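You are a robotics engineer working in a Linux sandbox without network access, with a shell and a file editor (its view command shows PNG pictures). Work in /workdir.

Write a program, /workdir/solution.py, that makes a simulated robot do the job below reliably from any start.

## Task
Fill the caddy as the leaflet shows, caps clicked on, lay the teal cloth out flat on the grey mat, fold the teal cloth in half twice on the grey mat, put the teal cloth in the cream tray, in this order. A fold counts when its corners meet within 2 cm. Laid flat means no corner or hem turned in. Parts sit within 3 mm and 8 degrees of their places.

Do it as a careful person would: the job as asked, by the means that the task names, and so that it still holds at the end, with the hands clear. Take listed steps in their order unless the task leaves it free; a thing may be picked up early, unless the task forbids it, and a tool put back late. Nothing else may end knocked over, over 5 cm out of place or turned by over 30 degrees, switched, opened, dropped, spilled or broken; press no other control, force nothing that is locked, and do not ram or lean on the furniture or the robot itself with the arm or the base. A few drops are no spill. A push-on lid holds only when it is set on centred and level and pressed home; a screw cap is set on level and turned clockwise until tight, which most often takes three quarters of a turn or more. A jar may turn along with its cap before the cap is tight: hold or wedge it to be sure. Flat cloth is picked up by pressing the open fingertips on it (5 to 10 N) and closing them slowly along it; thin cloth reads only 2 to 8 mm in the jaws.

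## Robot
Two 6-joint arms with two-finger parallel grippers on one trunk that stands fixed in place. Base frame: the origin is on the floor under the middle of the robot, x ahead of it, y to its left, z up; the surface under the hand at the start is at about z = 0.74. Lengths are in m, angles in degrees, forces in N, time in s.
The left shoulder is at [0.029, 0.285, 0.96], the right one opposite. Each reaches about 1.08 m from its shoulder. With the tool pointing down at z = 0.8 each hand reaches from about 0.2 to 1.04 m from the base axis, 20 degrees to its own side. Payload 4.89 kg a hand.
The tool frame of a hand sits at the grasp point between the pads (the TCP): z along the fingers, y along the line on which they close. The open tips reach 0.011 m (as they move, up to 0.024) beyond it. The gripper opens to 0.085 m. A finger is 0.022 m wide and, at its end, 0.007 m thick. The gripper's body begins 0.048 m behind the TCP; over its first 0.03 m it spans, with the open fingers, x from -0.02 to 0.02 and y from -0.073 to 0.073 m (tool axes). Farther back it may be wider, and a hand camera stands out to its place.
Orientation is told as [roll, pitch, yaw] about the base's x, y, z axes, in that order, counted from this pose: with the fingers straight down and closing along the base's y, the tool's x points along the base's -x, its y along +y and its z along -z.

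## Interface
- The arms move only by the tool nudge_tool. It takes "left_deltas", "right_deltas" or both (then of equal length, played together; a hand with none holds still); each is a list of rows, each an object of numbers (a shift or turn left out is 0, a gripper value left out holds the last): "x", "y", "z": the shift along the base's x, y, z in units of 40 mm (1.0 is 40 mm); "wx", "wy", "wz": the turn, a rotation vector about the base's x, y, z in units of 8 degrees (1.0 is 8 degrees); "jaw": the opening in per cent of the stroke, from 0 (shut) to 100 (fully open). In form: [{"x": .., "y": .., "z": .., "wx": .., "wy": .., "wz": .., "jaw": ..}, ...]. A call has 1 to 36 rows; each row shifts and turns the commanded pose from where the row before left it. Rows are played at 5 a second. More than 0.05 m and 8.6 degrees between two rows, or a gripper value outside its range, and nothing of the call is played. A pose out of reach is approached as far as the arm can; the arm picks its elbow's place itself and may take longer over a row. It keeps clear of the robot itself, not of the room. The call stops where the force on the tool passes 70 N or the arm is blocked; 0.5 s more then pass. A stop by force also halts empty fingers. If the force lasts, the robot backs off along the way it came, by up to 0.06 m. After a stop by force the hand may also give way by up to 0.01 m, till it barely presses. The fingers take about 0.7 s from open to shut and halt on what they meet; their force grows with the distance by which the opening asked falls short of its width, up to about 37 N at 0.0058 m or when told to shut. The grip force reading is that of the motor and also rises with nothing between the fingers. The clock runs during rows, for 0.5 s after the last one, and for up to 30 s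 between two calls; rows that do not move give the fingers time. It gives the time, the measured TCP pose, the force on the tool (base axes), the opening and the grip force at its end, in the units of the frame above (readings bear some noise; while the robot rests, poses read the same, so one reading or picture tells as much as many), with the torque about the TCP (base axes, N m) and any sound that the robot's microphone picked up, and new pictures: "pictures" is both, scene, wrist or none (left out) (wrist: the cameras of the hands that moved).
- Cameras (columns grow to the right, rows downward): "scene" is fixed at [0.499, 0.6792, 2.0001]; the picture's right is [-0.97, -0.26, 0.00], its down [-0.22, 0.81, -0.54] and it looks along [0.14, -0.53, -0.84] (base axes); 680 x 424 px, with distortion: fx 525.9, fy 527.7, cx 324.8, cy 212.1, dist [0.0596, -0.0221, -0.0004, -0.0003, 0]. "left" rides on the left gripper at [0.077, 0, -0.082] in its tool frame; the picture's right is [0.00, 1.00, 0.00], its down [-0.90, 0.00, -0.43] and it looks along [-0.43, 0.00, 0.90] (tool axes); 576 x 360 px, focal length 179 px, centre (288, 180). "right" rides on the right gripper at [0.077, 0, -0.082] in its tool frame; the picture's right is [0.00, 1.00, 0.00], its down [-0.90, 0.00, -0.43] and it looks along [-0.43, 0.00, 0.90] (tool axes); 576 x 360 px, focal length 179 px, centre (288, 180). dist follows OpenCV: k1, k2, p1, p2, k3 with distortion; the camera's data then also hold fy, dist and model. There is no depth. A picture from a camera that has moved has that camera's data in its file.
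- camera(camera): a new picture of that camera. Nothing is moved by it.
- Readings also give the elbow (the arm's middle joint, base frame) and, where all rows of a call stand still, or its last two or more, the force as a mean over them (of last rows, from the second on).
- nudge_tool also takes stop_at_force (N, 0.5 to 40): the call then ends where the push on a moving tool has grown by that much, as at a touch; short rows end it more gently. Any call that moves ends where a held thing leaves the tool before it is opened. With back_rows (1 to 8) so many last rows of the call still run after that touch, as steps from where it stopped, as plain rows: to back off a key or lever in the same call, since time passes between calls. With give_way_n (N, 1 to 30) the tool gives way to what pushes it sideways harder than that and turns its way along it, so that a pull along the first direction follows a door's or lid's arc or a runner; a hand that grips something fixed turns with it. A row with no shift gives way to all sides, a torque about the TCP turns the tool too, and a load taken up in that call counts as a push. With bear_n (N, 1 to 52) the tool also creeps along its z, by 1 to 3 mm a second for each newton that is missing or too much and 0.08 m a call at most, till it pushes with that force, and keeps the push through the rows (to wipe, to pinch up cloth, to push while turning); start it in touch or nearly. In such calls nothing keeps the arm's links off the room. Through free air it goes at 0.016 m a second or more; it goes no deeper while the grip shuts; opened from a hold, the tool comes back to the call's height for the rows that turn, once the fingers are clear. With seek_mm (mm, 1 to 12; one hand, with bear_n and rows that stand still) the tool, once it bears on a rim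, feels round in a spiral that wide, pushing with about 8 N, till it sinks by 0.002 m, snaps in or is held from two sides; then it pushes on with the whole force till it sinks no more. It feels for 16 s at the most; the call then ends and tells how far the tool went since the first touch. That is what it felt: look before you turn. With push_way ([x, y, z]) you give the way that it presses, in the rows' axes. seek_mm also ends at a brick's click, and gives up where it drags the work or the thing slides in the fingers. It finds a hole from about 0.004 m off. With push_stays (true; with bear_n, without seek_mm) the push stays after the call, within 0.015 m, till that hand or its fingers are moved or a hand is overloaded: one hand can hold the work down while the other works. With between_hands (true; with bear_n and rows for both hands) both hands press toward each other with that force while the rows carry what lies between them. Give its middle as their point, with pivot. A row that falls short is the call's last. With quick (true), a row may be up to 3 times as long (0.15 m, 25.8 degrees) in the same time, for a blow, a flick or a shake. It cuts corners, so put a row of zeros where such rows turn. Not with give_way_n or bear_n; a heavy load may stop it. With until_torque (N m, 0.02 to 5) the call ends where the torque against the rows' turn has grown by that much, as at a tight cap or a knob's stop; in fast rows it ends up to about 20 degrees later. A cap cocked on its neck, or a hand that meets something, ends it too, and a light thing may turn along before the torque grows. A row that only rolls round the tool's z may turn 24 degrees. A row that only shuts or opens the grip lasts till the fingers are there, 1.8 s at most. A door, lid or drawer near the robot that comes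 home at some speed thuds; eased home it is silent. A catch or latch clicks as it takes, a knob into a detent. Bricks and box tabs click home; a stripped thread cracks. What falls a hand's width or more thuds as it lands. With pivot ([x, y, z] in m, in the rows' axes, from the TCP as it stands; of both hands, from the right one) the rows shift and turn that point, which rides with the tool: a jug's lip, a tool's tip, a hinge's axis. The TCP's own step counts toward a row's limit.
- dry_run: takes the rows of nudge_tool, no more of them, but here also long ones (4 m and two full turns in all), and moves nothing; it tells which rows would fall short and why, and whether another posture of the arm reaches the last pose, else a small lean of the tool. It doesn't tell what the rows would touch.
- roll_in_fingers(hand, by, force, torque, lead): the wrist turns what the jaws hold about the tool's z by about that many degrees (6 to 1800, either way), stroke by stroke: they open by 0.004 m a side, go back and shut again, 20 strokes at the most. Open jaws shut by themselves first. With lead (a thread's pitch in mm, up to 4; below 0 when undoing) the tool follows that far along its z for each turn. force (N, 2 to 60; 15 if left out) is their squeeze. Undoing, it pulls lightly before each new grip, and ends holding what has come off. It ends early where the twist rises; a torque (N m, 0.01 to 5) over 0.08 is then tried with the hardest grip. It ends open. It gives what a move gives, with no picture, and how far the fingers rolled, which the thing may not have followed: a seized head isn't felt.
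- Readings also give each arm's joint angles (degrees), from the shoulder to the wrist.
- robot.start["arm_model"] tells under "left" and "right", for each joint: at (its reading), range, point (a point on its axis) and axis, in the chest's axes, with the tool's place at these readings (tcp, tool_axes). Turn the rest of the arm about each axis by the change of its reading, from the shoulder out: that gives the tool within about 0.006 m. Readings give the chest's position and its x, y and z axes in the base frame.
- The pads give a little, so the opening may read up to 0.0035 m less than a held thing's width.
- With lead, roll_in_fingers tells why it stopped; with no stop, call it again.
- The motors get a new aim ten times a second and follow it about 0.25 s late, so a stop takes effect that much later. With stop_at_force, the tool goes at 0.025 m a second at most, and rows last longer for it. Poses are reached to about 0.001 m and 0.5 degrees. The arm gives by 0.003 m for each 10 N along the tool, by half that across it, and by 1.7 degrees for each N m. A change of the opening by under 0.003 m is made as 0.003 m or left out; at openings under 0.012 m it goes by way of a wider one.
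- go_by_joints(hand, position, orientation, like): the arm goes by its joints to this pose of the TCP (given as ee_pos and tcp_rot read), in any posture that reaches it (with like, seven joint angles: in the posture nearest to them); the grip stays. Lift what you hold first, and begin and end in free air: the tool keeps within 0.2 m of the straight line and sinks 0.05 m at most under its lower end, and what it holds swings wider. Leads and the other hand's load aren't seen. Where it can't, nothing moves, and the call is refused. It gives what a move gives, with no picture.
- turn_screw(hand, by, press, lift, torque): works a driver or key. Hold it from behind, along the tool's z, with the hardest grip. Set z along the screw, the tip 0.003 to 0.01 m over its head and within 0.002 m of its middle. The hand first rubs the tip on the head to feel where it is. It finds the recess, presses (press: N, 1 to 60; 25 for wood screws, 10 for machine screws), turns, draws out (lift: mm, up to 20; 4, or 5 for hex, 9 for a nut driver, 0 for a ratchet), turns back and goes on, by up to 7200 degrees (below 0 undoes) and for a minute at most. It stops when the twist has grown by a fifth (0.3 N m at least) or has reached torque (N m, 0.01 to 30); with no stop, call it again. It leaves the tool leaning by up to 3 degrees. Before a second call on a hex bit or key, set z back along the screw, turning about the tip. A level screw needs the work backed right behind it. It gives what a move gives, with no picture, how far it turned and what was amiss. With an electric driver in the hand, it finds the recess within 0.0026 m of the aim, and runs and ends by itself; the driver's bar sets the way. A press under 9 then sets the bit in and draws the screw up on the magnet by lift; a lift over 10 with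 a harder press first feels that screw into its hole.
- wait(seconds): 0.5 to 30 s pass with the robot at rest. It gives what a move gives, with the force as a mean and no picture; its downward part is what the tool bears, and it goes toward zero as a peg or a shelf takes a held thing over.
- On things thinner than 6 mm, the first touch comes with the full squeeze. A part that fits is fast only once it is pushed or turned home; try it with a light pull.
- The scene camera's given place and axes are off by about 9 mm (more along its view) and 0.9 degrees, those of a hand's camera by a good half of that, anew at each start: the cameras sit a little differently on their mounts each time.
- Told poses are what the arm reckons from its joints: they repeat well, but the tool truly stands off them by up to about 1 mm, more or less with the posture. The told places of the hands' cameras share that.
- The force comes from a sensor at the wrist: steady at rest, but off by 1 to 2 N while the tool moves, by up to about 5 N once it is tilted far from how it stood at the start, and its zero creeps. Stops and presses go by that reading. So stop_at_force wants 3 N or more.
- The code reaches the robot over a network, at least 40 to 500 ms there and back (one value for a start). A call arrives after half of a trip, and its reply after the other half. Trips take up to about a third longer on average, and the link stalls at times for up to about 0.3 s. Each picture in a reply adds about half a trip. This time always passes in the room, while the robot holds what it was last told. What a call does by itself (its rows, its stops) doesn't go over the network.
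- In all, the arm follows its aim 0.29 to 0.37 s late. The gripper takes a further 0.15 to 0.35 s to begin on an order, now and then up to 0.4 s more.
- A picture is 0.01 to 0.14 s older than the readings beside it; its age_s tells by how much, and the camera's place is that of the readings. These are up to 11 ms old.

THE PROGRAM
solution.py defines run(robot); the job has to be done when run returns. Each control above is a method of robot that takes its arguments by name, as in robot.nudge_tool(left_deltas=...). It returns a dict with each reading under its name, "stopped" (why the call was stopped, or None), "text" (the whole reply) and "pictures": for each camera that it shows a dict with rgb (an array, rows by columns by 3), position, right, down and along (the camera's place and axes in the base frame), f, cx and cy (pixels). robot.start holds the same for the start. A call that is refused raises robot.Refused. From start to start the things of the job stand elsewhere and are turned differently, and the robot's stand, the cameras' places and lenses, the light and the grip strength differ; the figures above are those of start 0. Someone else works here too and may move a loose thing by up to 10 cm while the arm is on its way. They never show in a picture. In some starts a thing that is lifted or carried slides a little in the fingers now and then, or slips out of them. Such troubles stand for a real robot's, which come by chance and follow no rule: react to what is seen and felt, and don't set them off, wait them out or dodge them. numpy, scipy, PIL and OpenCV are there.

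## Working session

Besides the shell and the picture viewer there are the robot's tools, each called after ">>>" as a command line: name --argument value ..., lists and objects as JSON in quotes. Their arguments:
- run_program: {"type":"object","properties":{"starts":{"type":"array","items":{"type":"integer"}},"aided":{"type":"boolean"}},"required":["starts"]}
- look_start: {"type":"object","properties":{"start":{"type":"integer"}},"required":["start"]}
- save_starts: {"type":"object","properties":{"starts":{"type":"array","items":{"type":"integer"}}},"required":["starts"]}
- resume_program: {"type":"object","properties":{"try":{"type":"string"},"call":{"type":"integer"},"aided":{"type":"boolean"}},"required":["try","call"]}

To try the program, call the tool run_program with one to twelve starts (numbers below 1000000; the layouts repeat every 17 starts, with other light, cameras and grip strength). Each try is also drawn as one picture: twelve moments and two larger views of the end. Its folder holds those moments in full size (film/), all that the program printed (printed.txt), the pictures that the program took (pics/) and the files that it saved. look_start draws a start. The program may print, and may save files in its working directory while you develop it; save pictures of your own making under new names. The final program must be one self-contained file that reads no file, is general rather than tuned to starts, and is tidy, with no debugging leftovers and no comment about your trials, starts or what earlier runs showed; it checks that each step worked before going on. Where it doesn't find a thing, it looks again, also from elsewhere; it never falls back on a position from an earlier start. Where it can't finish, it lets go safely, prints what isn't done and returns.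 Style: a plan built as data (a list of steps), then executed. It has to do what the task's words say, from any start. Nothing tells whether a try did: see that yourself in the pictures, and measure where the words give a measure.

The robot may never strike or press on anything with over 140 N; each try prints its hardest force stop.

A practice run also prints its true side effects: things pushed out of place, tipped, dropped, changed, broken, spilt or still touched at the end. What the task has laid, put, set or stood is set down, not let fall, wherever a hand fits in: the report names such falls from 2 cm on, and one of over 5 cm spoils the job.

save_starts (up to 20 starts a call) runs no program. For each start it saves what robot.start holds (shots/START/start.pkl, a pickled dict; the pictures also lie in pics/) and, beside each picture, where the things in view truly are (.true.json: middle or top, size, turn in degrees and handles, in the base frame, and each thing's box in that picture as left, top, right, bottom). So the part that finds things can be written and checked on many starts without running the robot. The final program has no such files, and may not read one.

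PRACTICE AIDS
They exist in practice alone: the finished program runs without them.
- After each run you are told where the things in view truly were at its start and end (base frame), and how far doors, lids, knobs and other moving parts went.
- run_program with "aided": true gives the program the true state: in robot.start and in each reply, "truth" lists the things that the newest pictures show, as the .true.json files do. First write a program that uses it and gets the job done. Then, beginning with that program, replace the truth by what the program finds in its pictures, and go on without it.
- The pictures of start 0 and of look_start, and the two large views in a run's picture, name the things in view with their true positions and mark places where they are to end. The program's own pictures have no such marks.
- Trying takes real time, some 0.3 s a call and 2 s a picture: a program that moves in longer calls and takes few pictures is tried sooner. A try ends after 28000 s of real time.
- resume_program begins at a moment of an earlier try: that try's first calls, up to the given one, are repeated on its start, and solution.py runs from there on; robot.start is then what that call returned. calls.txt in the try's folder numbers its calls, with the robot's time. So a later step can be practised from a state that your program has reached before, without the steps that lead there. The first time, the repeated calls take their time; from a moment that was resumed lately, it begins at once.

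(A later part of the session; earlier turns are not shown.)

View /workdir/v/a.png

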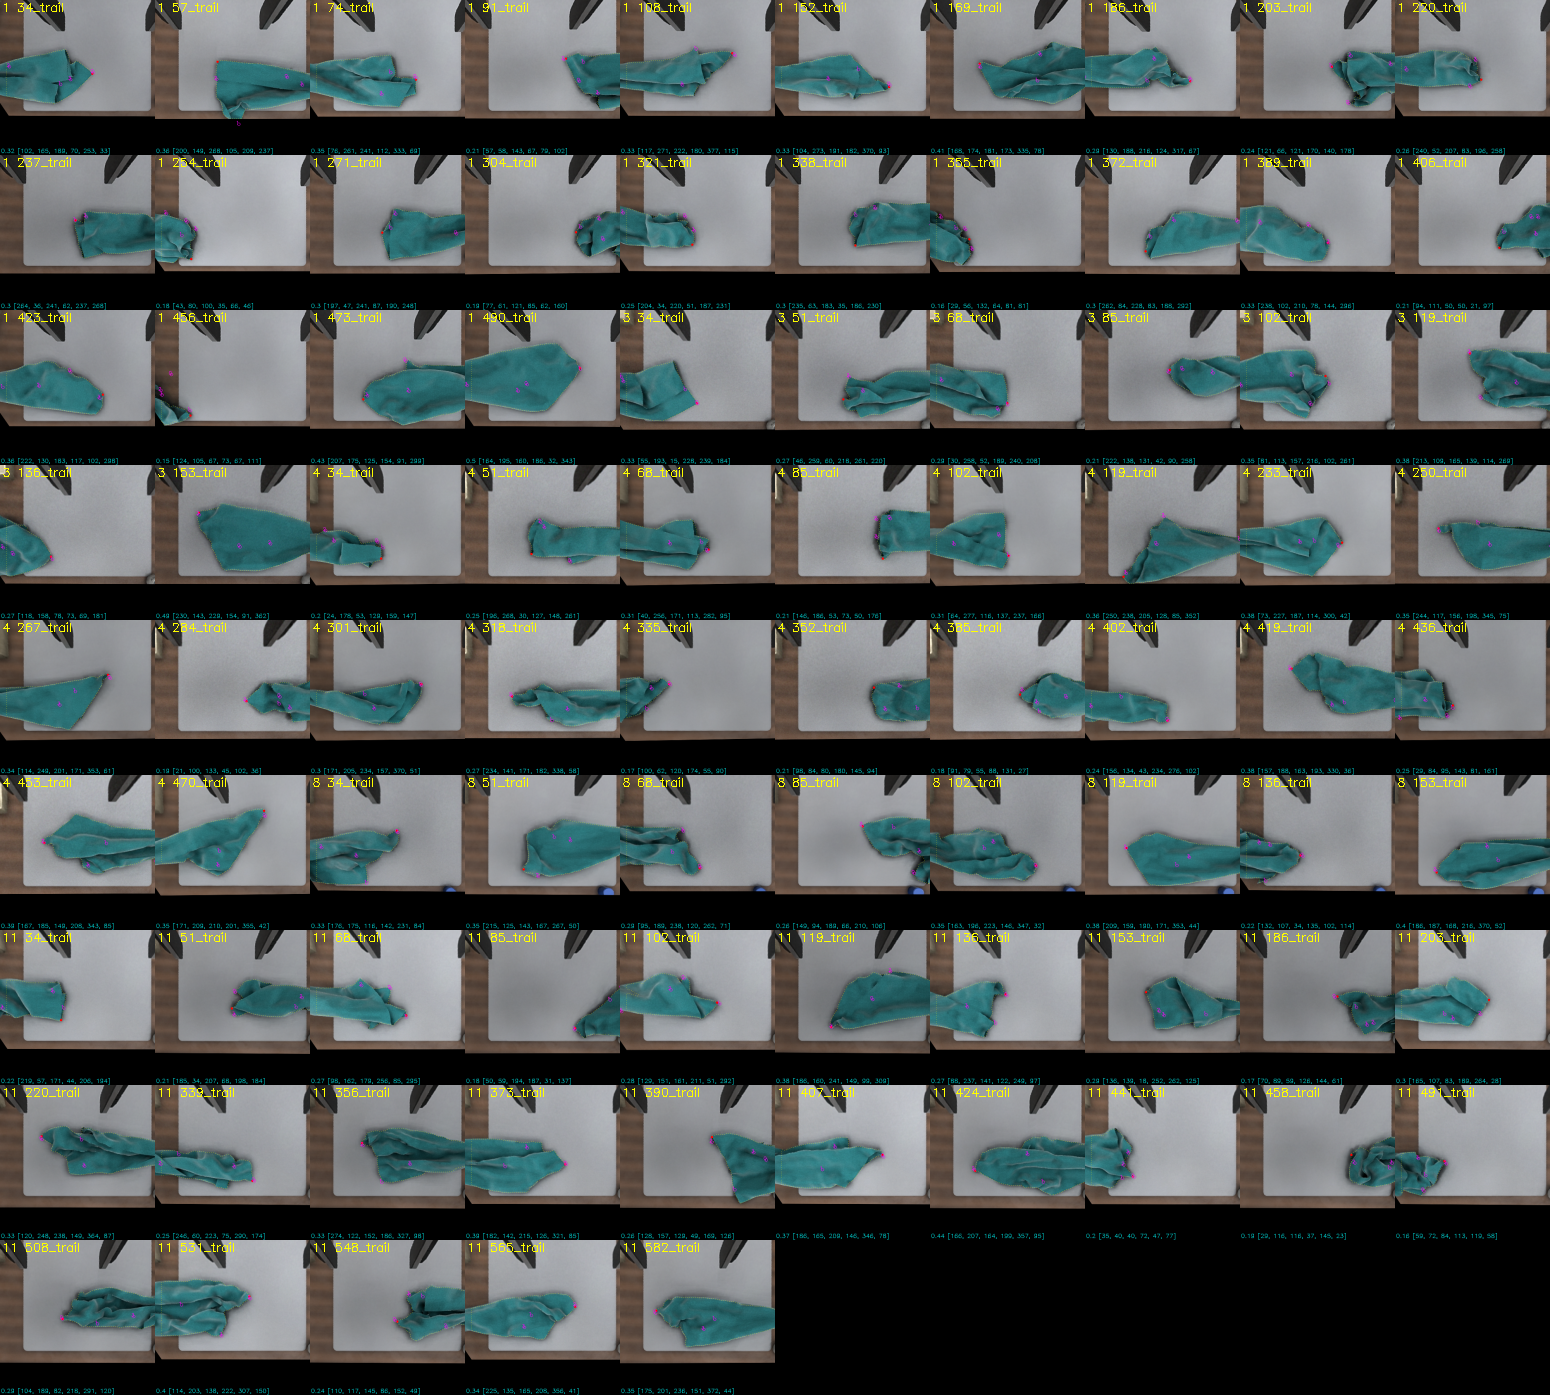

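```bash
cd /workdir && ls && wc -l dev/*.py && cat mk.sh && cat dev/a_geom.py dev/b_view.py
```

```text
__pycache__
calls.py
cor.py
dev
dev_025
dev_028
lg.sh
lib.py
logs.py
mk.sh
mont.py
pics
runs
sheet.py
shots
solution.py
start0
t_cal.py
t_geo.py
t_parts.py
t_tray.py
truth.py
v
   113 dev/a_geom.py
   240 dev/b_view.py
   118 dev/c_rig.py
   222 dev/d_parts.py
    66 dev/devlog.py
    18 dev/e1.py
    23 dev/e2.py
    82 dev/e_room.py
   211 dev/f_caddy.py
   122 dev/g_cloth.py
   150 dev/h_handle.py
   268 dev/i_spread.py
    84 dev/j_fold.py
    70 dev/k_tray.py
    56 dev/lib0.py
    56 dev/x_c1.py
    24 dev/x_c2.py
    28 dev/x_c3.py
    36 dev/x_c4.py
    22 dev/x_c5.py
    15 dev/x_c6.py
    10 dev/x_c7.py
     9 dev/x_caddy.py
    18 dev/x_cal.py
    27 dev/x_f1.py
    16 dev/x_f2.py
    13 dev/x_f3.py
     5 dev/x_f4.py
     5 dev/x_f5.py
    11 dev/x_p1.py
    20 dev/x_s1.py
     8 dev/x_s2.py
    40 dev/x_util.py
  2206 total
#!/bin/bash
# usage: mk.sh main-file...   (development build with logging)
cd /workdir; cat dev/[a-m]_*.py > lib.py; cat lib.py "$@" dev/devlog.py > solution.py; python3 -m py_compile solution.py
printf 'def note(*a): print(*a)\ndef keep(n,i): cv2.imwrite("/workdir/v/k_"+n+".png",i)\n' >> lib.py
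"""Fills the cleaning caddy, then spreads the teal cloth, folds it twice and puts it in the tray."""
from collections import namedtuple

import cv2
import numpy as np
from scipy import ndimage
from scipy.optimize import least_squares
from scipy.spatial.transform import Rotation

HANDS = ("left", "right")
OTHER = {"left": "right", "right": "left"}
SIDE = {"left": 1.0, "right": -1.0}
UP = np.array([0.0, 0.0, 1.0])
FINGERS_DOWN = np.diag([-1.0, 1.0, -1.0])
STROKE = 0.085

TABLE_Z = 0.74
MAT_SIDE, MAT_Z = 0.38, TABLE_Z + 0.002


class Failed(Exception):
    """A step can't be finished."""


# ---------------------------------------------------------------- geometry

def unit(v):
    return np.asarray(v, float) / max(np.linalg.norm(v), 1e-12)


def dist(a, b):
    return float(np.linalg.norm(np.subtract(a, b)))


def at(xy, z):
    return np.array([xy[0], xy[1], z], float)


def heading(degrees):
    return np.array([np.cos(np.radians(degrees)), np.sin(np.radians(degrees))])


def frame(degrees):
    return np.column_stack([heading(degrees), heading(degrees + 90)])


def bearing(v):
    return float(np.degrees(np.arctan2(v[1], v[0])))


def wrap(degrees, period=360.0):
    return (degrees + period / 2) % period - period / 2


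def across(v):
    return np.array([-v[1], v[0]])


def turn(rotvec_degrees):
    return Rotation.from_rotvec(rotvec_degrees, degrees=True).as_matrix()


def rotvec(matrix):
    return Rotation.from_matrix(matrix).as_rotvec(degrees=True)


def down(yaw=0.0, lean=(0.0, 0.0)):
    """Tool axes with the fingers down; lean is the way they point off plumb, its length in degrees."""
    return turn([lean[1], -lean[0], 0.0]) @ turn(yaw * UP) @ FINGERS_DOWN


def tip_reach(gap):
    """How far the finger tips stand beyond the TCP at this opening."""
    link = 0.0572
    return 0.024 - link + np.sqrt(link ** 2 - (gap / 2 - 0.005) ** 2)


class ArmModel:
    """Kinematics of one arm, to tell beforehand which poses it reaches."""

    def __init__(self, model, chest_position, chest_axes):
        chest = np.array(chest_axes, float).T
        self.used = [i for i, axis in enumerate(model["axis"]) if np.any(axis)]
        self.zero = np.array(model["at"])[self.used]
        self.range = np.array(model["range"])[self.used]
        self.points = np.array(model["point"])[self.used] @ chest.T + chest_position
        self.axes = np.array(model["axis"])[self.used] @ chest.T
        self.tcp = chest @ model["tcp"] + chest_position
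        self.tool = chest @ np.array(model["tool_axes"]).T

    def forward(self, joints):
        rotation, shift, axes, points = np.eye(3), np.zeros(3), [], []
        for step, axis, point in zip(turn(self.axes * (joints - self.zero)[:, None]), self.axes, self.points):
            axes.append(rotation @ axis)
            points.append(rotation @ point + shift)
            shift = shift + rotation @ (point - step @ point)
            rotation = rotation @ step
        return rotation @ self.tcp + shift, rotation @ self.tool, np.array(axes), np.array(points)

    def solve(self, position, axes, joints):
        """Joint angles for the pose, near the given ones; None if it is out of easy reach."""
        for _ in range(40):
            tcp, tool, joint_axes, points = self.forward(joints)
            error = np.r_[position - tcp, 0.3 * np.radians(rotvec(axes @ tool.T))]
            if np.linalg.norm(error) < 3e-4:
                within = np.all((joints > self.range[:, 0] + 3) & (joints < self.range[:, 1] - 3))
                return joints if within and joints[2] > 16 and 20 < joints[4] < 160 else None
            jacobian = np.vstack([np.cross(joint_axes, tcp - points).T, 0.3 * joint_axes.T])
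            step = np.degrees(np.linalg.solve(jacobian.T @ jacobian + 1e-4 * np.eye(6), jacobian.T @ error))
            joints = joints + step * min(1.0, 20 / np.abs(step).max())
        return None


# ---------------------------------------------------------------- pictures

MAT_GREY = np.array([160.0, 162.0, 166.0])
# Hue, half its range, and the saturation from which it counts.
HUES = {"red": (0, 12, 0.5), "orange": (24, 12, 0.58), "yellow": (50, 15, 0.48), "green": (128, 32, 0.3),
        "teal": (183, 13, 0.26), "blue": (222, 20, 0.36), "purple": (278, 32, 0.3)}


def ramp(value, zero, one):
    return np.clip((value - zero) / (one - zero), 0, 1)


def disc(radius):
    y, x = np.mgrid[-int(radius):int(radius) + 1, -int(radius):int(radius) + 1]
    return (np.hypot(x, y) <= radius).astype(np.uint8)


class Camera:
    """What has been learnt of a camera: how it really sits on its mount, and its colour cast."""

    def __init__(self):
        self.mount = np.zeros(6)
        self.gain = np.ones(3)


class View:
    """One picture, with the means to go between its pixels and the base frame."""

    def __init__(self, picture, camera, gap=None):
        self.raw = np.asarray(picture["rgb"], np.float32)
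        self.camera = camera
        self.told_axes = Rotation.from_matrix(
            np.column_stack([picture["right"], picture["down"], picture["along"]])).as_matrix()
        self.told_origin = np.array(picture["position"], float)
        self.focal = np.array([picture["f"], picture.get("fy", picture["f"])])
        self.centre = np.array([picture["cx"], picture["cy"]]) - 0.5
        self.radial = np.asarray(picture.get("dist", np.zeros(5)))[:2]
        self.gap = gap
        self.clear = np.ones(self.raw.shape[:2], np.float32)
        self.refresh()

    def refresh(self):
        self.axes, self.origin = self.pose(self.camera.mount)
        self.rgb = self.raw * self.camera.gain.astype(np.float32)
        self.colours = {}
        if self.gap is not None:
            self.hide_gripper(self.gap)

    def pose(self, mount):
        return self.told_axes @ turn(mount[3:]), self.told_origin + self.told_axes @ mount[:3]

    def hide_gripper(self, gap):
        """Marks the pixels that a hand's own gripper may cover."""
        to_camera = np.array([[0.0, 1.0, 0.0], [-0.903, 0.0, -0.43], [-0.43, 0.0, 0.903]])
        half, tip, mount = gap / 2, tip_reach(gap), self.camera.mount
        boxes = [((-0.022, 0.022), (-0.04, 0.04), (-0.075, -0.046))]
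        for s in (-1, 1):
            boxes.append(((-0.011, 0.011), (s * half, s * (half + 0.007)), (tip - 0.04, tip - 0.003)))
            boxes.append(((-0.008, 0.008), (s * half, s * (half + 0.014)), (tip - 0.04, tip - 0.012)))
            boxes.append(((-0.014, 0.014), (s * 0.7 * half, s * (half + 0.028)), (-0.06, tip - 0.041)))
        covered = np.zeros(self.raw.shape[:2], np.uint8)
        for box in boxes:
            corners = np.array(np.meshgrid(*box)).reshape(3, -1).T
            q = ((corners - [0.077, 0.0, -0.082]) @ to_camera.T - mount[:3]) @ turn(mount[3:])
            pixels = q[:, :2] / q[:, 2:] * self.focal + self.centre
            cv2.fillConvexPoly(covered, cv2.convexHull(np.round(pixels).astype(np.int32)), 1)
        self.clear = 1 - cv2.dilate(covered, disc(3 if mount.any() else 18)).astype(np.float32)

    def colour(self, name):
        """How surely each pixel has this colour, from 0 to 1."""
        if name not in self.colours:
            hue, saturation, value = cv2.split(cv2.cvtColor(cv2.GaussianBlur(self.rgb, (0, 0), 0.5), cv2.COLOR_RGB2HSV))
            if name == "pale":
                likeness = ramp(saturation, 0.26, 0.14) * ramp(value, 70, 100)
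            elif name == "wood":
                likeness = ramp(np.abs(wrap(hue - 18)), 25, 15) * ramp(saturation, 0.18, 0.26) * ramp(value, 35, 55)
            elif name == "cream":
                likeness = ramp(np.abs(wrap(hue - 46)), 22, 14) * ramp(saturation, 0.04, 0.09) * ramp(value, 55, 85)
            elif name == "edge":
                likeness = ramp(cv2.morphologyEx(np.log(value * (1 - saturation) + 10), cv2.MORPH_GRADIENT, disc(1)), 0.04, 0.2)
            else:
                middle, width, least = HUES[name]
                likeness = (ramp(np.abs(wrap(hue - middle)), 1.3 * width, 0.7 * width)
                            * ramp(saturation, least - 0.09, least + 0.09) * ramp(saturation * value, 8, 20))
            self.colours[name] = likeness.astype(np.float32)
        return self.colours[name]

    def project(self, points, mount=None):
        axes, origin = (self.axes, self.origin) if mount is None else self.pose(mount)
        q = (np.asarray(points) - origin) @ axes
        flat = q[..., :2] / np.maximum(q[..., 2:], 1e-4)
        r2 = np.minimum((flat ** 2).sum(-1, keepdims=True), 1.5)
        return flat * (1 + self.radial[0] * r2 + self.radial[1] * r2 ** 2) * self.focal + self.centre

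    def rays(self, pixels, mount=None):
        axes = self.axes if mount is None else self.pose(mount)[0]
        flat = (np.asarray(pixels, float) - self.centre) / self.focal
        r2 = (flat ** 2).sum(-1, keepdims=True)
        flat = flat / (1 + self.radial[0] * r2 + self.radial[1] * r2 ** 2)
        return np.concatenate([flat, np.ones_like(r2)], -1) @ axes.T

    def on_plane(self, pixels, z, mount=None):
        origin = self.origin if mount is None else self.pose(mount)[1]
        rays = self.rays(pixels, mount)
        return (origin + rays * (z - origin[2]) / np.minimum(rays[..., 2:], -1e-6))[..., :2]

    def sample(self, pixels, image=None):
        """The image (the colours, if none is given) at these pixels; zero outside the picture."""
        image = self.rgb if image is None else image
        flat = np.clip(pixels, -9, 9999).reshape(-1, 2).astype(np.float32)
        padded = np.pad(flat, ((0, -len(flat) % 1024), (0, 0))).reshape(-1, 1024, 2)
        values = cv2.remap(image, padded, None, cv2.INTER_LINEAR)
        return values.reshape(-1, *image.shape[2:])[:len(flat)].reshape(pixels.shape[:-1] + image.shape[2:])

    def sees(self, pixels):
        return self.sample(pixels, self.clear) > 0.99


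class Grid:
    """A rectangle of the table as a raster: rows run along x, columns along y."""

    def __init__(self, low, high, cell):
        self.low, self.cell = np.array(low, float), cell
        self.xy = np.stack(np.meshgrid(np.arange(low[0], high[0], cell), np.arange(low[1], high[1], cell),
                                       indexing="ij"), -1)

    def pixels(self, view, z):
        return view.project(lifted(self.xy, z))

    def best(self, score):
        return self.xy[np.unravel_index(np.argmax(score), score.shape)].copy()

    def index(self, xy):
        return (np.asarray(xy) - self.low) / self.cell

    def read(self, image, xy):
        return ndimage.map_coordinates(np.asarray(image, np.float32), np.moveaxis(self.index(xy), -1, 0), order=1)


def lifted(xy, z):
    return np.concatenate([xy, np.broadcast_to(z, xy.shape[:-1])[..., None]], -1)


def square_outline(centre, yaw, side, count, margin):
    """Points along the four sides of a square, and the outward direction at each."""
    normals = np.repeat([heading(yaw + 90 * k) for k in range(4)], count, 0)
    along = np.tile(np.linspace(-1, 1, count) * (side / 2 - margin), 4)[:, None]
    return centre + normals * side / 2 + along * normals[:, ::-1] * [-1, 1], normals


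def square_search(grid, image, side, band):
    """Centre, yaw and contrast of the square that is highest in the image just inside its edge, against outside."""
    reach = int(0.75 * side / grid.cell) + int(band / grid.cell) + 1
    offsets = np.stack(np.mgrid[-reach:reach + 1, -reach:reach + 1], -1) * grid.cell
    found = []
    for yaw in np.arange(-45, 45, 3.0):
        edge = np.maximum(np.abs(offsets @ heading(yaw)), np.abs(offsets @ heading(yaw + 90))) - side / 2
        inside, outside = (edge < 0) & (edge > -band), (edge > 0) & (edge < band)
        kernel = (inside / inside.sum() - outside / outside.sum()).astype(np.float32)
        score = cv2.filter2D(image.astype(np.float32), -1, kernel, borderType=cv2.BORDER_CONSTANT)
        found.append((score.max(), yaw, grid.best(score)))
    contrast, yaw, centre = max(found, key=lambda f: f[0])
    return centre, yaw, contrast


def edge_pixels(view, image, points, normals, reach):
    """Where the image falls most steeply on the way outward through each point: pixels, and by how much it falls."""
    start = view.project(points)
    way = view.project(points + normals * 1e-3) - start
    span = np.clip(np.linalg.norm(way, axis=-1, keepdims=True) * reach / 1e-3, 2.0, 25.0)
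    way = way / np.maximum(np.linalg.norm(way, axis=-1, keepdims=True), 1e-9)
    pixels = start[:, None] + (np.linspace(-1, 1, 41) * span)[..., None] * way[:, None]
    fall = view.sample(pixels - 0.8 * way[:, None], image) - view.sample(pixels + 0.8 * way[:, None], image)
    top = fall.max(1, keepdims=True)
    peak = np.argmax(fall, 1)
    close = np.abs(np.arange(41) - peak[:, None]) * span / 20 < 1.8
    weight = np.clip(fall - 0.6 * top, 0, None) * close + 1e-9
    found = (pixels * weight[..., None]).sum(1) / weight.sum(1, keepdims=True)
    seen = view.sees(found - 3 * way) & view.sees(found + 3 * way) & (peak > 0) & (peak < 40)
    return found, np.where(seen, top[:, 0], 0.0), way


def warmth(rgb):
    return (rgb[..., 0] - rgb[..., 2]) / (rgb[..., 0] + rgb[..., 2] + 10)


Square = namedtuple("Square", "centre yaw")


def find_mat(views):
    """The grey mat, roughly: a square of its size that is paler and cooler than the wood around it."""
    grid = Grid((0.1, -0.9), (1.4, 0.9), 0.005)
    total, count = 0.0, 0.0
    for view in views:
        pixels = grid.pixels(view, MAT_Z)
        rgb, seen = view.sample(pixels), view.sees(pixels)
        wood = np.clip((warmth(rgb) - 0.08) / 0.08, 0, 1)
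        pale = np.clip((rgb.min(-1) - 90) / 30, 0, 1) * (1 - wood)
        total, count = total + (pale - wood) * seen, count + seen
    centre, yaw, contrast = square_search(grid, total / np.maximum(count, 1), MAT_SIDE, 0.025)
    return Square(centre, yaw) if contrast > 0.7 else None


def calibrate(camera, views, mat):
    """Fits the camera's mount and the mat's place to the mat's edges in several views; None if they don't agree."""
    values = np.r_[camera.mount, mat.centre, mat.yaw, MAT_SIDE]
    spread = np.r_[[0.006] * 3, [0.8] * 3]
    for reach, tolerance in ((0.03, 3.0), (0.012, 0.7), (0.004, 0.3), (0.003, 0.2)):
        points, normals = square_outline(values[6:8], values[8], values[9], 60, 0.025)
        sides, edges = np.repeat(np.arange(4), 60), []
        for view in views:
            found, fall, way = edge_pixels(view, view.rgb[..., 2].copy(), lifted(points, MAT_Z), lifted(normals, 0), reach)
            inner, outer = view.sample(found - 3 * way), view.sample(found + 3 * way)
            good = (fall > 20) & (warmth(outer) - warmth(inner) > 0.1) & (inner.min(1) > 90)
            size = np.linalg.norm(view.on_plane(found + way, MAT_Z) - view.on_plane(found, MAT_Z), axis=1)
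            edges.append((view, found[good], sides[good], size[good]))

        def misfit(v):
            outward = np.array([heading(v[8] + 90 * k) for k in range(4)])
            off = [(((view.on_plane(found, MAT_Z, v[:6]) - v[6:8]) * outward[side]).sum(1) - v[9] / 2) / size
                   for view, found, side, size in edges]
            return np.concatenate(off + [0.2 * v[:6] / spread, [0.2 * (v[9] - MAT_SIDE) / 0.001]])

        fit = least_squares(misfit, values, loss="cauchy", f_scale=tolerance, x_scale=np.r_[spread, 0.01, 0.01, 1, 0.01])
        values = fit.x
        camera.mount = values[:6]
        for view in views:
            view.refresh()
    if np.sum(np.abs(fit.fun) < 0.4) < 80 * len(views):
        camera.mount = np.zeros(6)
        return None
    inside = lifted(square_outline(values[6:8], values[8], 0.6 * MAT_SIDE, 30, 0)[0], MAT_Z)
    greys = np.vstack([v.sample(v.project(inside), v.raw)[v.sees(v.project(inside))] for v in views])
    camera.gain = MAT_GREY / np.median(greys, 0)
    for view in views:
        view.refresh()
    calibrate.fit = fit  #DEV
    return Square(values[6:8], values[8])
```

```bash
cd /workdir && cat dev/c_rig.py dev/d_parts.py
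```

```text
# ---------------------------------------------------------------- moving the arms

Pose = namedtuple("Pose", "position axes gap", defaults=(None, None))
ROW_SHIFT, ROW_TURN, MOST_ROWS = 0.04, 8.0, 36


class Rig:
    """The robot, driven by absolute poses."""

    def __init__(self, robot):
        self.robot = robot
        self.reply = robot.start
        self.cameras = {name: Camera() for name in HANDS + ("scene",)}
        self.models = {hand: ArmModel(robot.start["arm_model"][hand], robot.start["chest position"],
                                      robot.start["chest axes"]) for hand in HANDS}

    def position(self, hand):
        return np.array(self.reply[hand + "_ee_pos"], float)

    def axes(self, hand):
        return Rotation.from_euler("xyz", self.reply[hand + "_tcp_rot"], degrees=True).as_matrix() @ FINGERS_DOWN

    def gap(self, hand):
        return self.reply[hand + "_finger_gap"]

    def force(self, hand):
        return np.array(self.reply.get(hand + "_mean force", self.reply[hand + "_contact_force"]), float)

    def reaches(self, hand, position, axes):
        model = self.models[hand]
        return model.solve(np.asarray(position), axes, model.zero) is not None

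    def leaning(self, hand, positions, axes, level=False):
        """The axes, leant away from the shoulder no more than it takes to reach all the positions.

        With level, both finger tips stay equally high."""
        positions = np.atleast_2d(positions)
        hinge = at(-across(unit(positions.mean(0)[:2] - self.models[hand].points[0, :2])), 0)
        if level:
            hinge = axes[:, 1] * np.sign(hinge @ axes[:, 1])
        for degrees in range(0, 56, 5):
            leant = turn(hinge * degrees) @ axes
            if all(self.reaches(hand, p, leant) for p in positions):
                return leant
        return self.leaning(hand, positions, axes) if level else leant

    def yaw(self, hand):
        return wrap(bearing(self.axes(hand)[:, 1]) - 90)

    def rows(self, paths, step, still):
        """Rows that take each hand through its poses; the hands pass their n-th poses together."""
        now = {hand: Pose(self.position(hand), self.axes(hand), self.gap(hand)) for hand in paths}
        rows = {hand: [] for hand in paths}
        for k in range(max(map(len, paths.values()))):
            legs = {}
            for hand, path in paths.items():
                goal, here = path[min(k, len(path) - 1)], now[hand]
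                now[hand] = Pose(*(old if new is None else new for old, new in zip(here, goal)))
                legs[hand] = (now[hand].position - here.position, self.twist(here.axes, now[hand].axes), goal.gap)
            count = max(1, *(int(np.ceil(max(np.linalg.norm(shift) / step, np.linalg.norm(twist) / ROW_TURN) - 1e-6))
                             for shift, twist, _ in legs.values()))
            for hand, (shift, twist, gap) in legs.items():
                row = dict(zip(("x", "y", "z", "wx", "wy", "wz"),
                               (np.r_[shift / ROW_SHIFT, twist / ROW_TURN] / count).tolist()))
                if gap is not None:
                    row["jaw"] = float(np.clip(100 * gap / STROKE, 0, 100))
                rows[hand] += [dict(row) for _ in range(count)]
        return {hand: rows[hand] + [{} for _ in range(still)] for hand in paths}

    @staticmethod
    def twist(start, goal):
        """The turn between two tool attitudes that doesn't pass the end of the wrist's range."""
        vector = rotvec(goal @ start.T)
        change = bearing(-goal[:, 0]) - bearing(-start[:, 0])
        if abs(change) > 170 and change * vector[2] < 0 and np.linalg.norm(vector) > 90:
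            return vector - 360 * unit(vector)
        return vector

    def play(self, rows, **options):
        count = len(next(iter(rows.values())))
        for first in range(0, count, MOST_ROWS):
            part = {hand + "_deltas": own[first:first + MOST_ROWS] for hand, own in rows.items()}
            self.reply = self.robot.nudge_tool(**part, **options)
            if self.reply["stopped"] or "out of reach" in self.reply["text"]:
                return False
        return True

    def move(self, step=ROW_SHIFT, still=0, options=None, **paths):
        """Moves hands through poses (one or a list each); False if the robot stopped on the way."""
        paths = {hand: [path] if isinstance(path, Pose) else path for hand, path in paths.items()}
        return self.play(self.rows(paths, step, still), **(options or {}))

    def go(self, hand, *poses, step=ROW_SHIFT, still=0, **options):
        return self.move(step, still, options, **{hand: list(poses)})

    def felt_leave(self):
        return "left the tool" in (self.reply["stopped"] or "")

    def shift(self, step=ROW_SHIFT, still=0, **poses):
        """Moves hands to one pose each, also past a stop for something that left the fingers."""
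        for _ in range(4):
            arrived = self.move(step, still, **poses)
            if arrived or not self.felt_leave():
                return arrived
        return False

    def set_gap(self, **gaps):
        rows = {hand: [{"jaw": float(np.clip(100 * gap / STROKE, 0, 100))}] for hand, gap in gaps.items()}
        if not self.play(rows):
            self.play(rows)

    def view(self, name, picture):
        return View(picture, self.cameras[name], self.gap(name) if name in HANDS else None)

    def look(self, name):
        return self.view(name, self.robot.camera(camera=name)["pictures"][name])


# ---------------------------------------------------------------- finding the caddy and its parts

# A part is round. Its bands run from the top down, in mm: (colour, upper height, radius, lower height, radius).
# grip is the height at which the finger tips take it, and socket the colour of its place in the caddy.
Part = namedtuple("Part", "name socket radius height grip bands")


def part(name, socket, grip, *bands):
    return Part(name, socket, max(max(b[2], b[4]) for b in bands) / 1000, bands[0][1] / 1000, grip / 1000, bands)


def bottle(name, colour, radius, height):
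    return part(name, colour, height - 38, ("pale", height, 7, height - 13, 7),
                (colour, height - 13, radius - 3, height - 15.5, radius), (colour, height - 15.5, radius, 36, radius),
                ("pale", 36, radius, 15, radius), (colour, 15, radius, 0, radius))


def cap(colour, radius):
    return part(colour + " cap", colour, 4, (colour, 20, radius, 0, radius))


BOTTLES = {"green": bottle("lens polish bottle", "green", 13, 65), "red": bottle("alcohol bottle", "red", 15, 73),
           "blue": bottle("screen spray bottle", "blue", 17, 83)}
CAPS = {"green": cap("green", 11), "red": cap("red", 13), "blue": cap("blue", 15)}
TOOLS = [
    part("putty pot", "pale", 22, ("pale", 42, 16, 35, 16), ("pale", 35, 16, 32, 19), ("pale", 32, 19, 0, 19)),
    part("air blower", "orange", 23, (None, 82, 2, 54, 4), ("orange", 54, 11, 40, 21), ("orange", 40, 21, 0, 21)),
    part("swab tube", "yellow", 28, ("pale", 54, 11.5, 47, 11.5), ("yellow", 47, 11.5, 44, 14),
         ("yellow", 44, 14, 37, 14), ("pale", 37, 14, 16, 14), ("yellow", 16, 14, 0, 14)),
    part("lens brush", "purple", 24, (None, 69, 8, 62, 10), (None, 62, 10, 42, 7.5), ("purple", 42, 9, 39, 11),
         ("purple", 39, 11, 0, 11))]
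PARTS = [*BOTTLES.values(), *CAPS.values(), *TOOLS]

# Sockets by colour: the place in the caddy's own axes and the radius of the coloured rim.
SOCKETS = {"pale": (-0.028, -0.079, 0.0225), "purple": (-0.028, -0.027, 0.0145), "orange": (-0.028, 0.027, 0.0245),
           "yellow": (-0.028, 0.081, 0.0175), "green": (0.028, -0.06, 0.0165), "red": (0.028, 0.0, 0.0185),
           "blue": (0.028, 0.06, 0.0205)}
CADDY_HALF = np.array([0.058, 0.108])
RIM_Z, SOCKET_FLOOR_Z = TABLE_Z + 0.02, TABLE_Z + 0.004


class Caddy(namedtuple("Caddy", "centre yaw")):
    def socket(self, colour):
        x, y, _ = SOCKETS[colour]
        return self.centre + x * heading(self.yaw) + y * heading(self.yaw + 90)

    def covers(self, xy, margin=0.0):
        local = (xy - self.centre) @ frame(self.yaw)
        return np.all(np.abs(local) < CADDY_HALF + margin, -1)


def overhead(views, grid, colour, z):
    """A colour's likeness on the level z, averaged over the views that see each cell."""
    total, count = 0.0, 0.0
    for view in views:
        pixels = grid.pixels(view, z)
        seen = view.sees(pixels)
        total, count = total + view.sample(pixels, view.colour(colour)) * seen, count + seen
    return (total / np.maximum(count, 1)).astype(np.float32)


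def ring_mean(image, grid, inner, outer):
    reach = int(outer / grid.cell) + 1
    radius = np.hypot(*np.mgrid[-reach:reach + 1, -reach:reach + 1]) * grid.cell
    kernel = ((radius >= inner) & (radius <= outer)).astype(np.float32)
    return cv2.filter2D(image, -1, kernel / kernel.sum(), borderType=cv2.BORDER_CONSTANT)


def find_table(views, mat):
    """The outline of the table top: the rectangle around the wood that joins the mat."""
    grid = Grid(mat.centre - [0.6, 1.0], mat.centre + [0.6, 1.0], 0.005)
    wood = cv2.morphologyEx((overhead(views, grid, "wood", TABLE_Z) > 0.5).astype(np.uint8), cv2.MORPH_OPEN, disc(2))
    labels, _ = ndimage.label(wood | (np.abs(grid.xy - mat.centre).max(-1) < MAT_SIDE / 2 + 0.02))
    top = (labels == labels[tuple(grid.index(mat.centre).astype(int))]) & (wood > 0)
    local = (grid.xy[top] - mat.centre) @ frame(mat.yaw)
    return Table(mat, *np.percentile(local, [0.2, 99.8], axis=0))


class Table(namedtuple("Table", "mat low high")):
    def covers(self, xy, margin=0.0):
        local = (xy - self.mat.centre) @ frame(self.mat.yaw)
        return np.all((local > self.low - margin) & (local < self.high + margin), -1)


def find_caddy(views, grid):
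    """The caddy, roughly: where the rims of all colours stand in their pattern."""
    rims = {}
    for colour, (_, _, radius) in SOCKETS.items():
        image = overhead(views, grid, colour, RIM_Z)
        rims[colour] = (ring_mean(image, grid, radius - 0.003, radius + 0.002)
                        - ring_mean(image, grid, radius + 0.004, radius + 0.008))
    found = []
    for yaw in np.arange(-180, 180, 3.0):
        origin = Caddy(np.zeros(2), yaw)
        score = sum(ndimage.shift(rim, -np.round(origin.socket(colour) / grid.cell), order=0)
                    for colour, rim in rims.items()) / len(rims)
        found.append((score.max(), yaw, grid.best(score)))
    score, yaw, centre = max(found, key=lambda f: f[0])
    find_caddy.score = score  #DEV
    return Caddy(centre, yaw) if score > 0.13 else None


def fit_caddy(view, caddy):
    """The caddy's exact place from the rims in a close view; None if they aren't about where they were."""
    angles = np.arange(0, 360, 7.5)
    spokes = np.column_stack([np.cos(np.radians(angles)), np.sin(np.radians(angles))])
    bright = view.rgb.max(2)
    values = np.r_[caddy.centre, caddy.yaw]
    for reach, tolerance in ((0.007, 0.0015), (0.003, 0.0005), (0.0025, 0.0003)):
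        now, steps, marks = Caddy(values[:2], values[2]), np.linspace(-reach, reach, 29), {}
        for colour, (_, _, radius) in SOCKETS.items():
            def pixels(offset):
                points = now.socket(colour) + spokes[:, None] * (radius + steps + offset)[:, None]
                return view.project(lifted(points, RIM_Z))
            middle = pixels(0)
            ridge = view.sample(middle, bright) - np.maximum(*(view.sample(pixels(o), bright) for o in (-0.003, 0.003)))
            ridge = ridge * (view.sample(middle, view.colour(colour)) > 0.3) * view.sees(middle)
            weight = np.clip(ridge - 0.5 * ridge.max(1, keepdims=True), 0, None) + 1e-9
            points = now.socket(colour) + spokes * (radius + weight @ steps / weight.sum(1))[:, None]
            marks[colour] = points[ridge.max(1) > 15]

        def misfit(v):
            return np.concatenate([np.linalg.norm(points - Caddy(v[:2], v[2]).socket(colour), axis=1) - SOCKETS[colour][2]
                                   for colour, points in marks.items()])

        if sum(map(len, marks.values())) < 40:
            return None
        fit = least_squares(misfit, values, loss="cauchy", f_scale=tolerance, x_scale=[0.001, 0.001, 1])
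        values = fit.x
    fit_caddy.fit = fit; fit_caddy.marks = marks  #DEV
    return Caddy(values[:2], values[2]) if np.sum(np.abs(fit.fun) < 0.0007) >= 45 else None


def draw_part(view, thing, foot):
    """How the part would look standing there: the picture's window, its colours in it, and the rim around it."""
    box = np.array(np.meshgrid([-1, 1], [-1, 1], [0, 1])).reshape(3, -1).T
    corners = view.project(foot + box * [thing.radius + 0.007, thing.radius + 0.007, thing.height])
    low, high = np.floor(corners.min(0)).astype(int), np.ceil(corners.max(0)).astype(int)
    if np.any(high - low > 260):
        return None
    fine = (np.stack(np.meshgrid(np.arange(2 * (high[0] - low[0])), np.arange(2 * (high[1] - low[1]))), -1) - 0.5) / 2
    rays = view.rays(low + fine)
    slope = (rays[..., :2] / np.minimum(rays[..., 2:], -1e-3)).astype(np.float32)
    free, nearest, layers = np.ones(fine.shape[:2], bool), np.inf, {}
    for colour, top, top_radius, bottom, bottom_radius in thing.bands:
        gap = np.inf
        for share in np.linspace(0, 1, int(top - bottom) // 2 + 2):
            z = foot[2] + (top + share * (bottom - top)) / 1000
            offset = slope * np.float32(z - view.origin[2]) + (view.origin[:2] - foot[:2]).astype(np.float32)
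            gap = np.minimum(gap, np.hypot(offset[..., 0], offset[..., 1])
                             - np.float32(top_radius + share * (bottom_radius - top_radius)) / 1000)
        if colour:
            layers[colour] = layers.get(colour, False) | (free & (gap < 0))
        free, nearest = free & (gap >= 0), np.minimum(nearest, gap)

    def shrink(mask):
        return cv2.resize(mask.astype(np.float32), tuple(high - low), interpolation=cv2.INTER_AREA)

    return low, {colour: shrink(mask) for colour, mask in layers.items()}, shrink(nearest < 0.005)


def match_part(view, thing, foot, reach):
    """Shifts the part's drawing by up to reach pixels to where it fits best: the new foot and the fit, 0 to 1."""
    drawn = draw_part(view, thing, foot)
    if drawn is None:
        return foot, None
    low, layers, near = drawn
    window = np.stack(np.meshgrid(np.arange(-reach, near.shape[1] + reach), np.arange(-reach, near.shape[0] + reach)), -1)
    seen = view.sample(window + low, view.clear)
    body = sum(layers.values())
    if cv2.matchTemplate(seen, body, cv2.TM_CCORR)[reach, reach] < 0.6 * body.sum():
        return foot, None
    score, weights = 0.0, 0.0
    for colour, layer in layers.items():
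        image = view.sample(window + low, view.colour(colour)) * seen
        region = near if colour != "pale" or len(layers) == 1 else body
        weight = np.sqrt(layer.sum()) * (0.7 if colour == "pale" else 1.0)
        both = cv2.matchTemplate(image, layer, cv2.TM_CCORR)
        either = cv2.matchTemplate(image, region, cv2.TM_CCORR) + cv2.matchTemplate(seen, layer, cv2.TM_CCORR)
        score, weights = score + weight * 2 * both / (either + 1), weights + weight
    score = score / weights
    if list(layers) == ["pale"]:
        outline = cv2.morphologyEx(body, cv2.MORPH_GRADIENT, disc(1))
        edges = view.sample(window + low, view.colour("edge"))
        score = score * (0.3 + 0.7 * cv2.matchTemplate(edges, outline, cv2.TM_CCORR) / outline.sum())
    row, column = np.unravel_index(np.argmax(score), score.shape)
    shift = np.array([column, row], float) - reach
    for axis, line, k in ((0, score[row], column), (1, score[:, column], row)):
        if 0 < k < 2 * reach:
            shift[axis] += 0.5 * (line[k - 1] - line[k + 1]) / min(line[k - 1] - 2 * line[k] + line[k + 1], -1e-9)
    level = foot + 0.7 * thing.height * UP
    return at(view.on_plane(view.project(level) + shift, level[2]), foot[2]), float(score.max())


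def fit_part(view, thing, foot, reach=8):
    for pixels in (reach, 2, 1):
        foot, quality = match_part(view, thing, foot, pixels)
        if quality is None:
            return foot, 0.0
    return foot, quality


def find_part(views, grid, thing, allowed):
    """The place, among the allowed cells, that looks most like the part standing on the table, and how much so."""
    coloured = [band for band in thing.bands if band[0]]
    score = 0.0
    for colour in dict.fromkeys(band[0] for band in coloured):
        _, top, _, _, radius = next(band for band in coloured if band[0] == colour)
        image = overhead(views, grid, colour, TABLE_Z + top / 1000)
        score = score + (ring_mean(image, grid, 0, radius / 1000)
                         - 0.7 * ring_mean(image, grid, radius / 1000 + 0.004, radius / 1000 + 0.01))
    score, found = score * allowed, []
    for _ in range(4):
        xy = grid.best(score)
        score[np.linalg.norm(grid.xy - xy, axis=-1) < 0.015] = 0
        fits = [fit for fit in (match_part(view, thing, at(xy, TABLE_Z), 3) for view in views) if fit[1] is not None]
        if fits:
            quality = np.array([q for _, q in fits])
            found.append((quality.sum() / (len(fits) + 0.15), np.median([foot[:2] for foot, _ in fits], 0)))
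    return max(found, key=lambda f: f[0])[::-1] if found else (None, 0.0)
```

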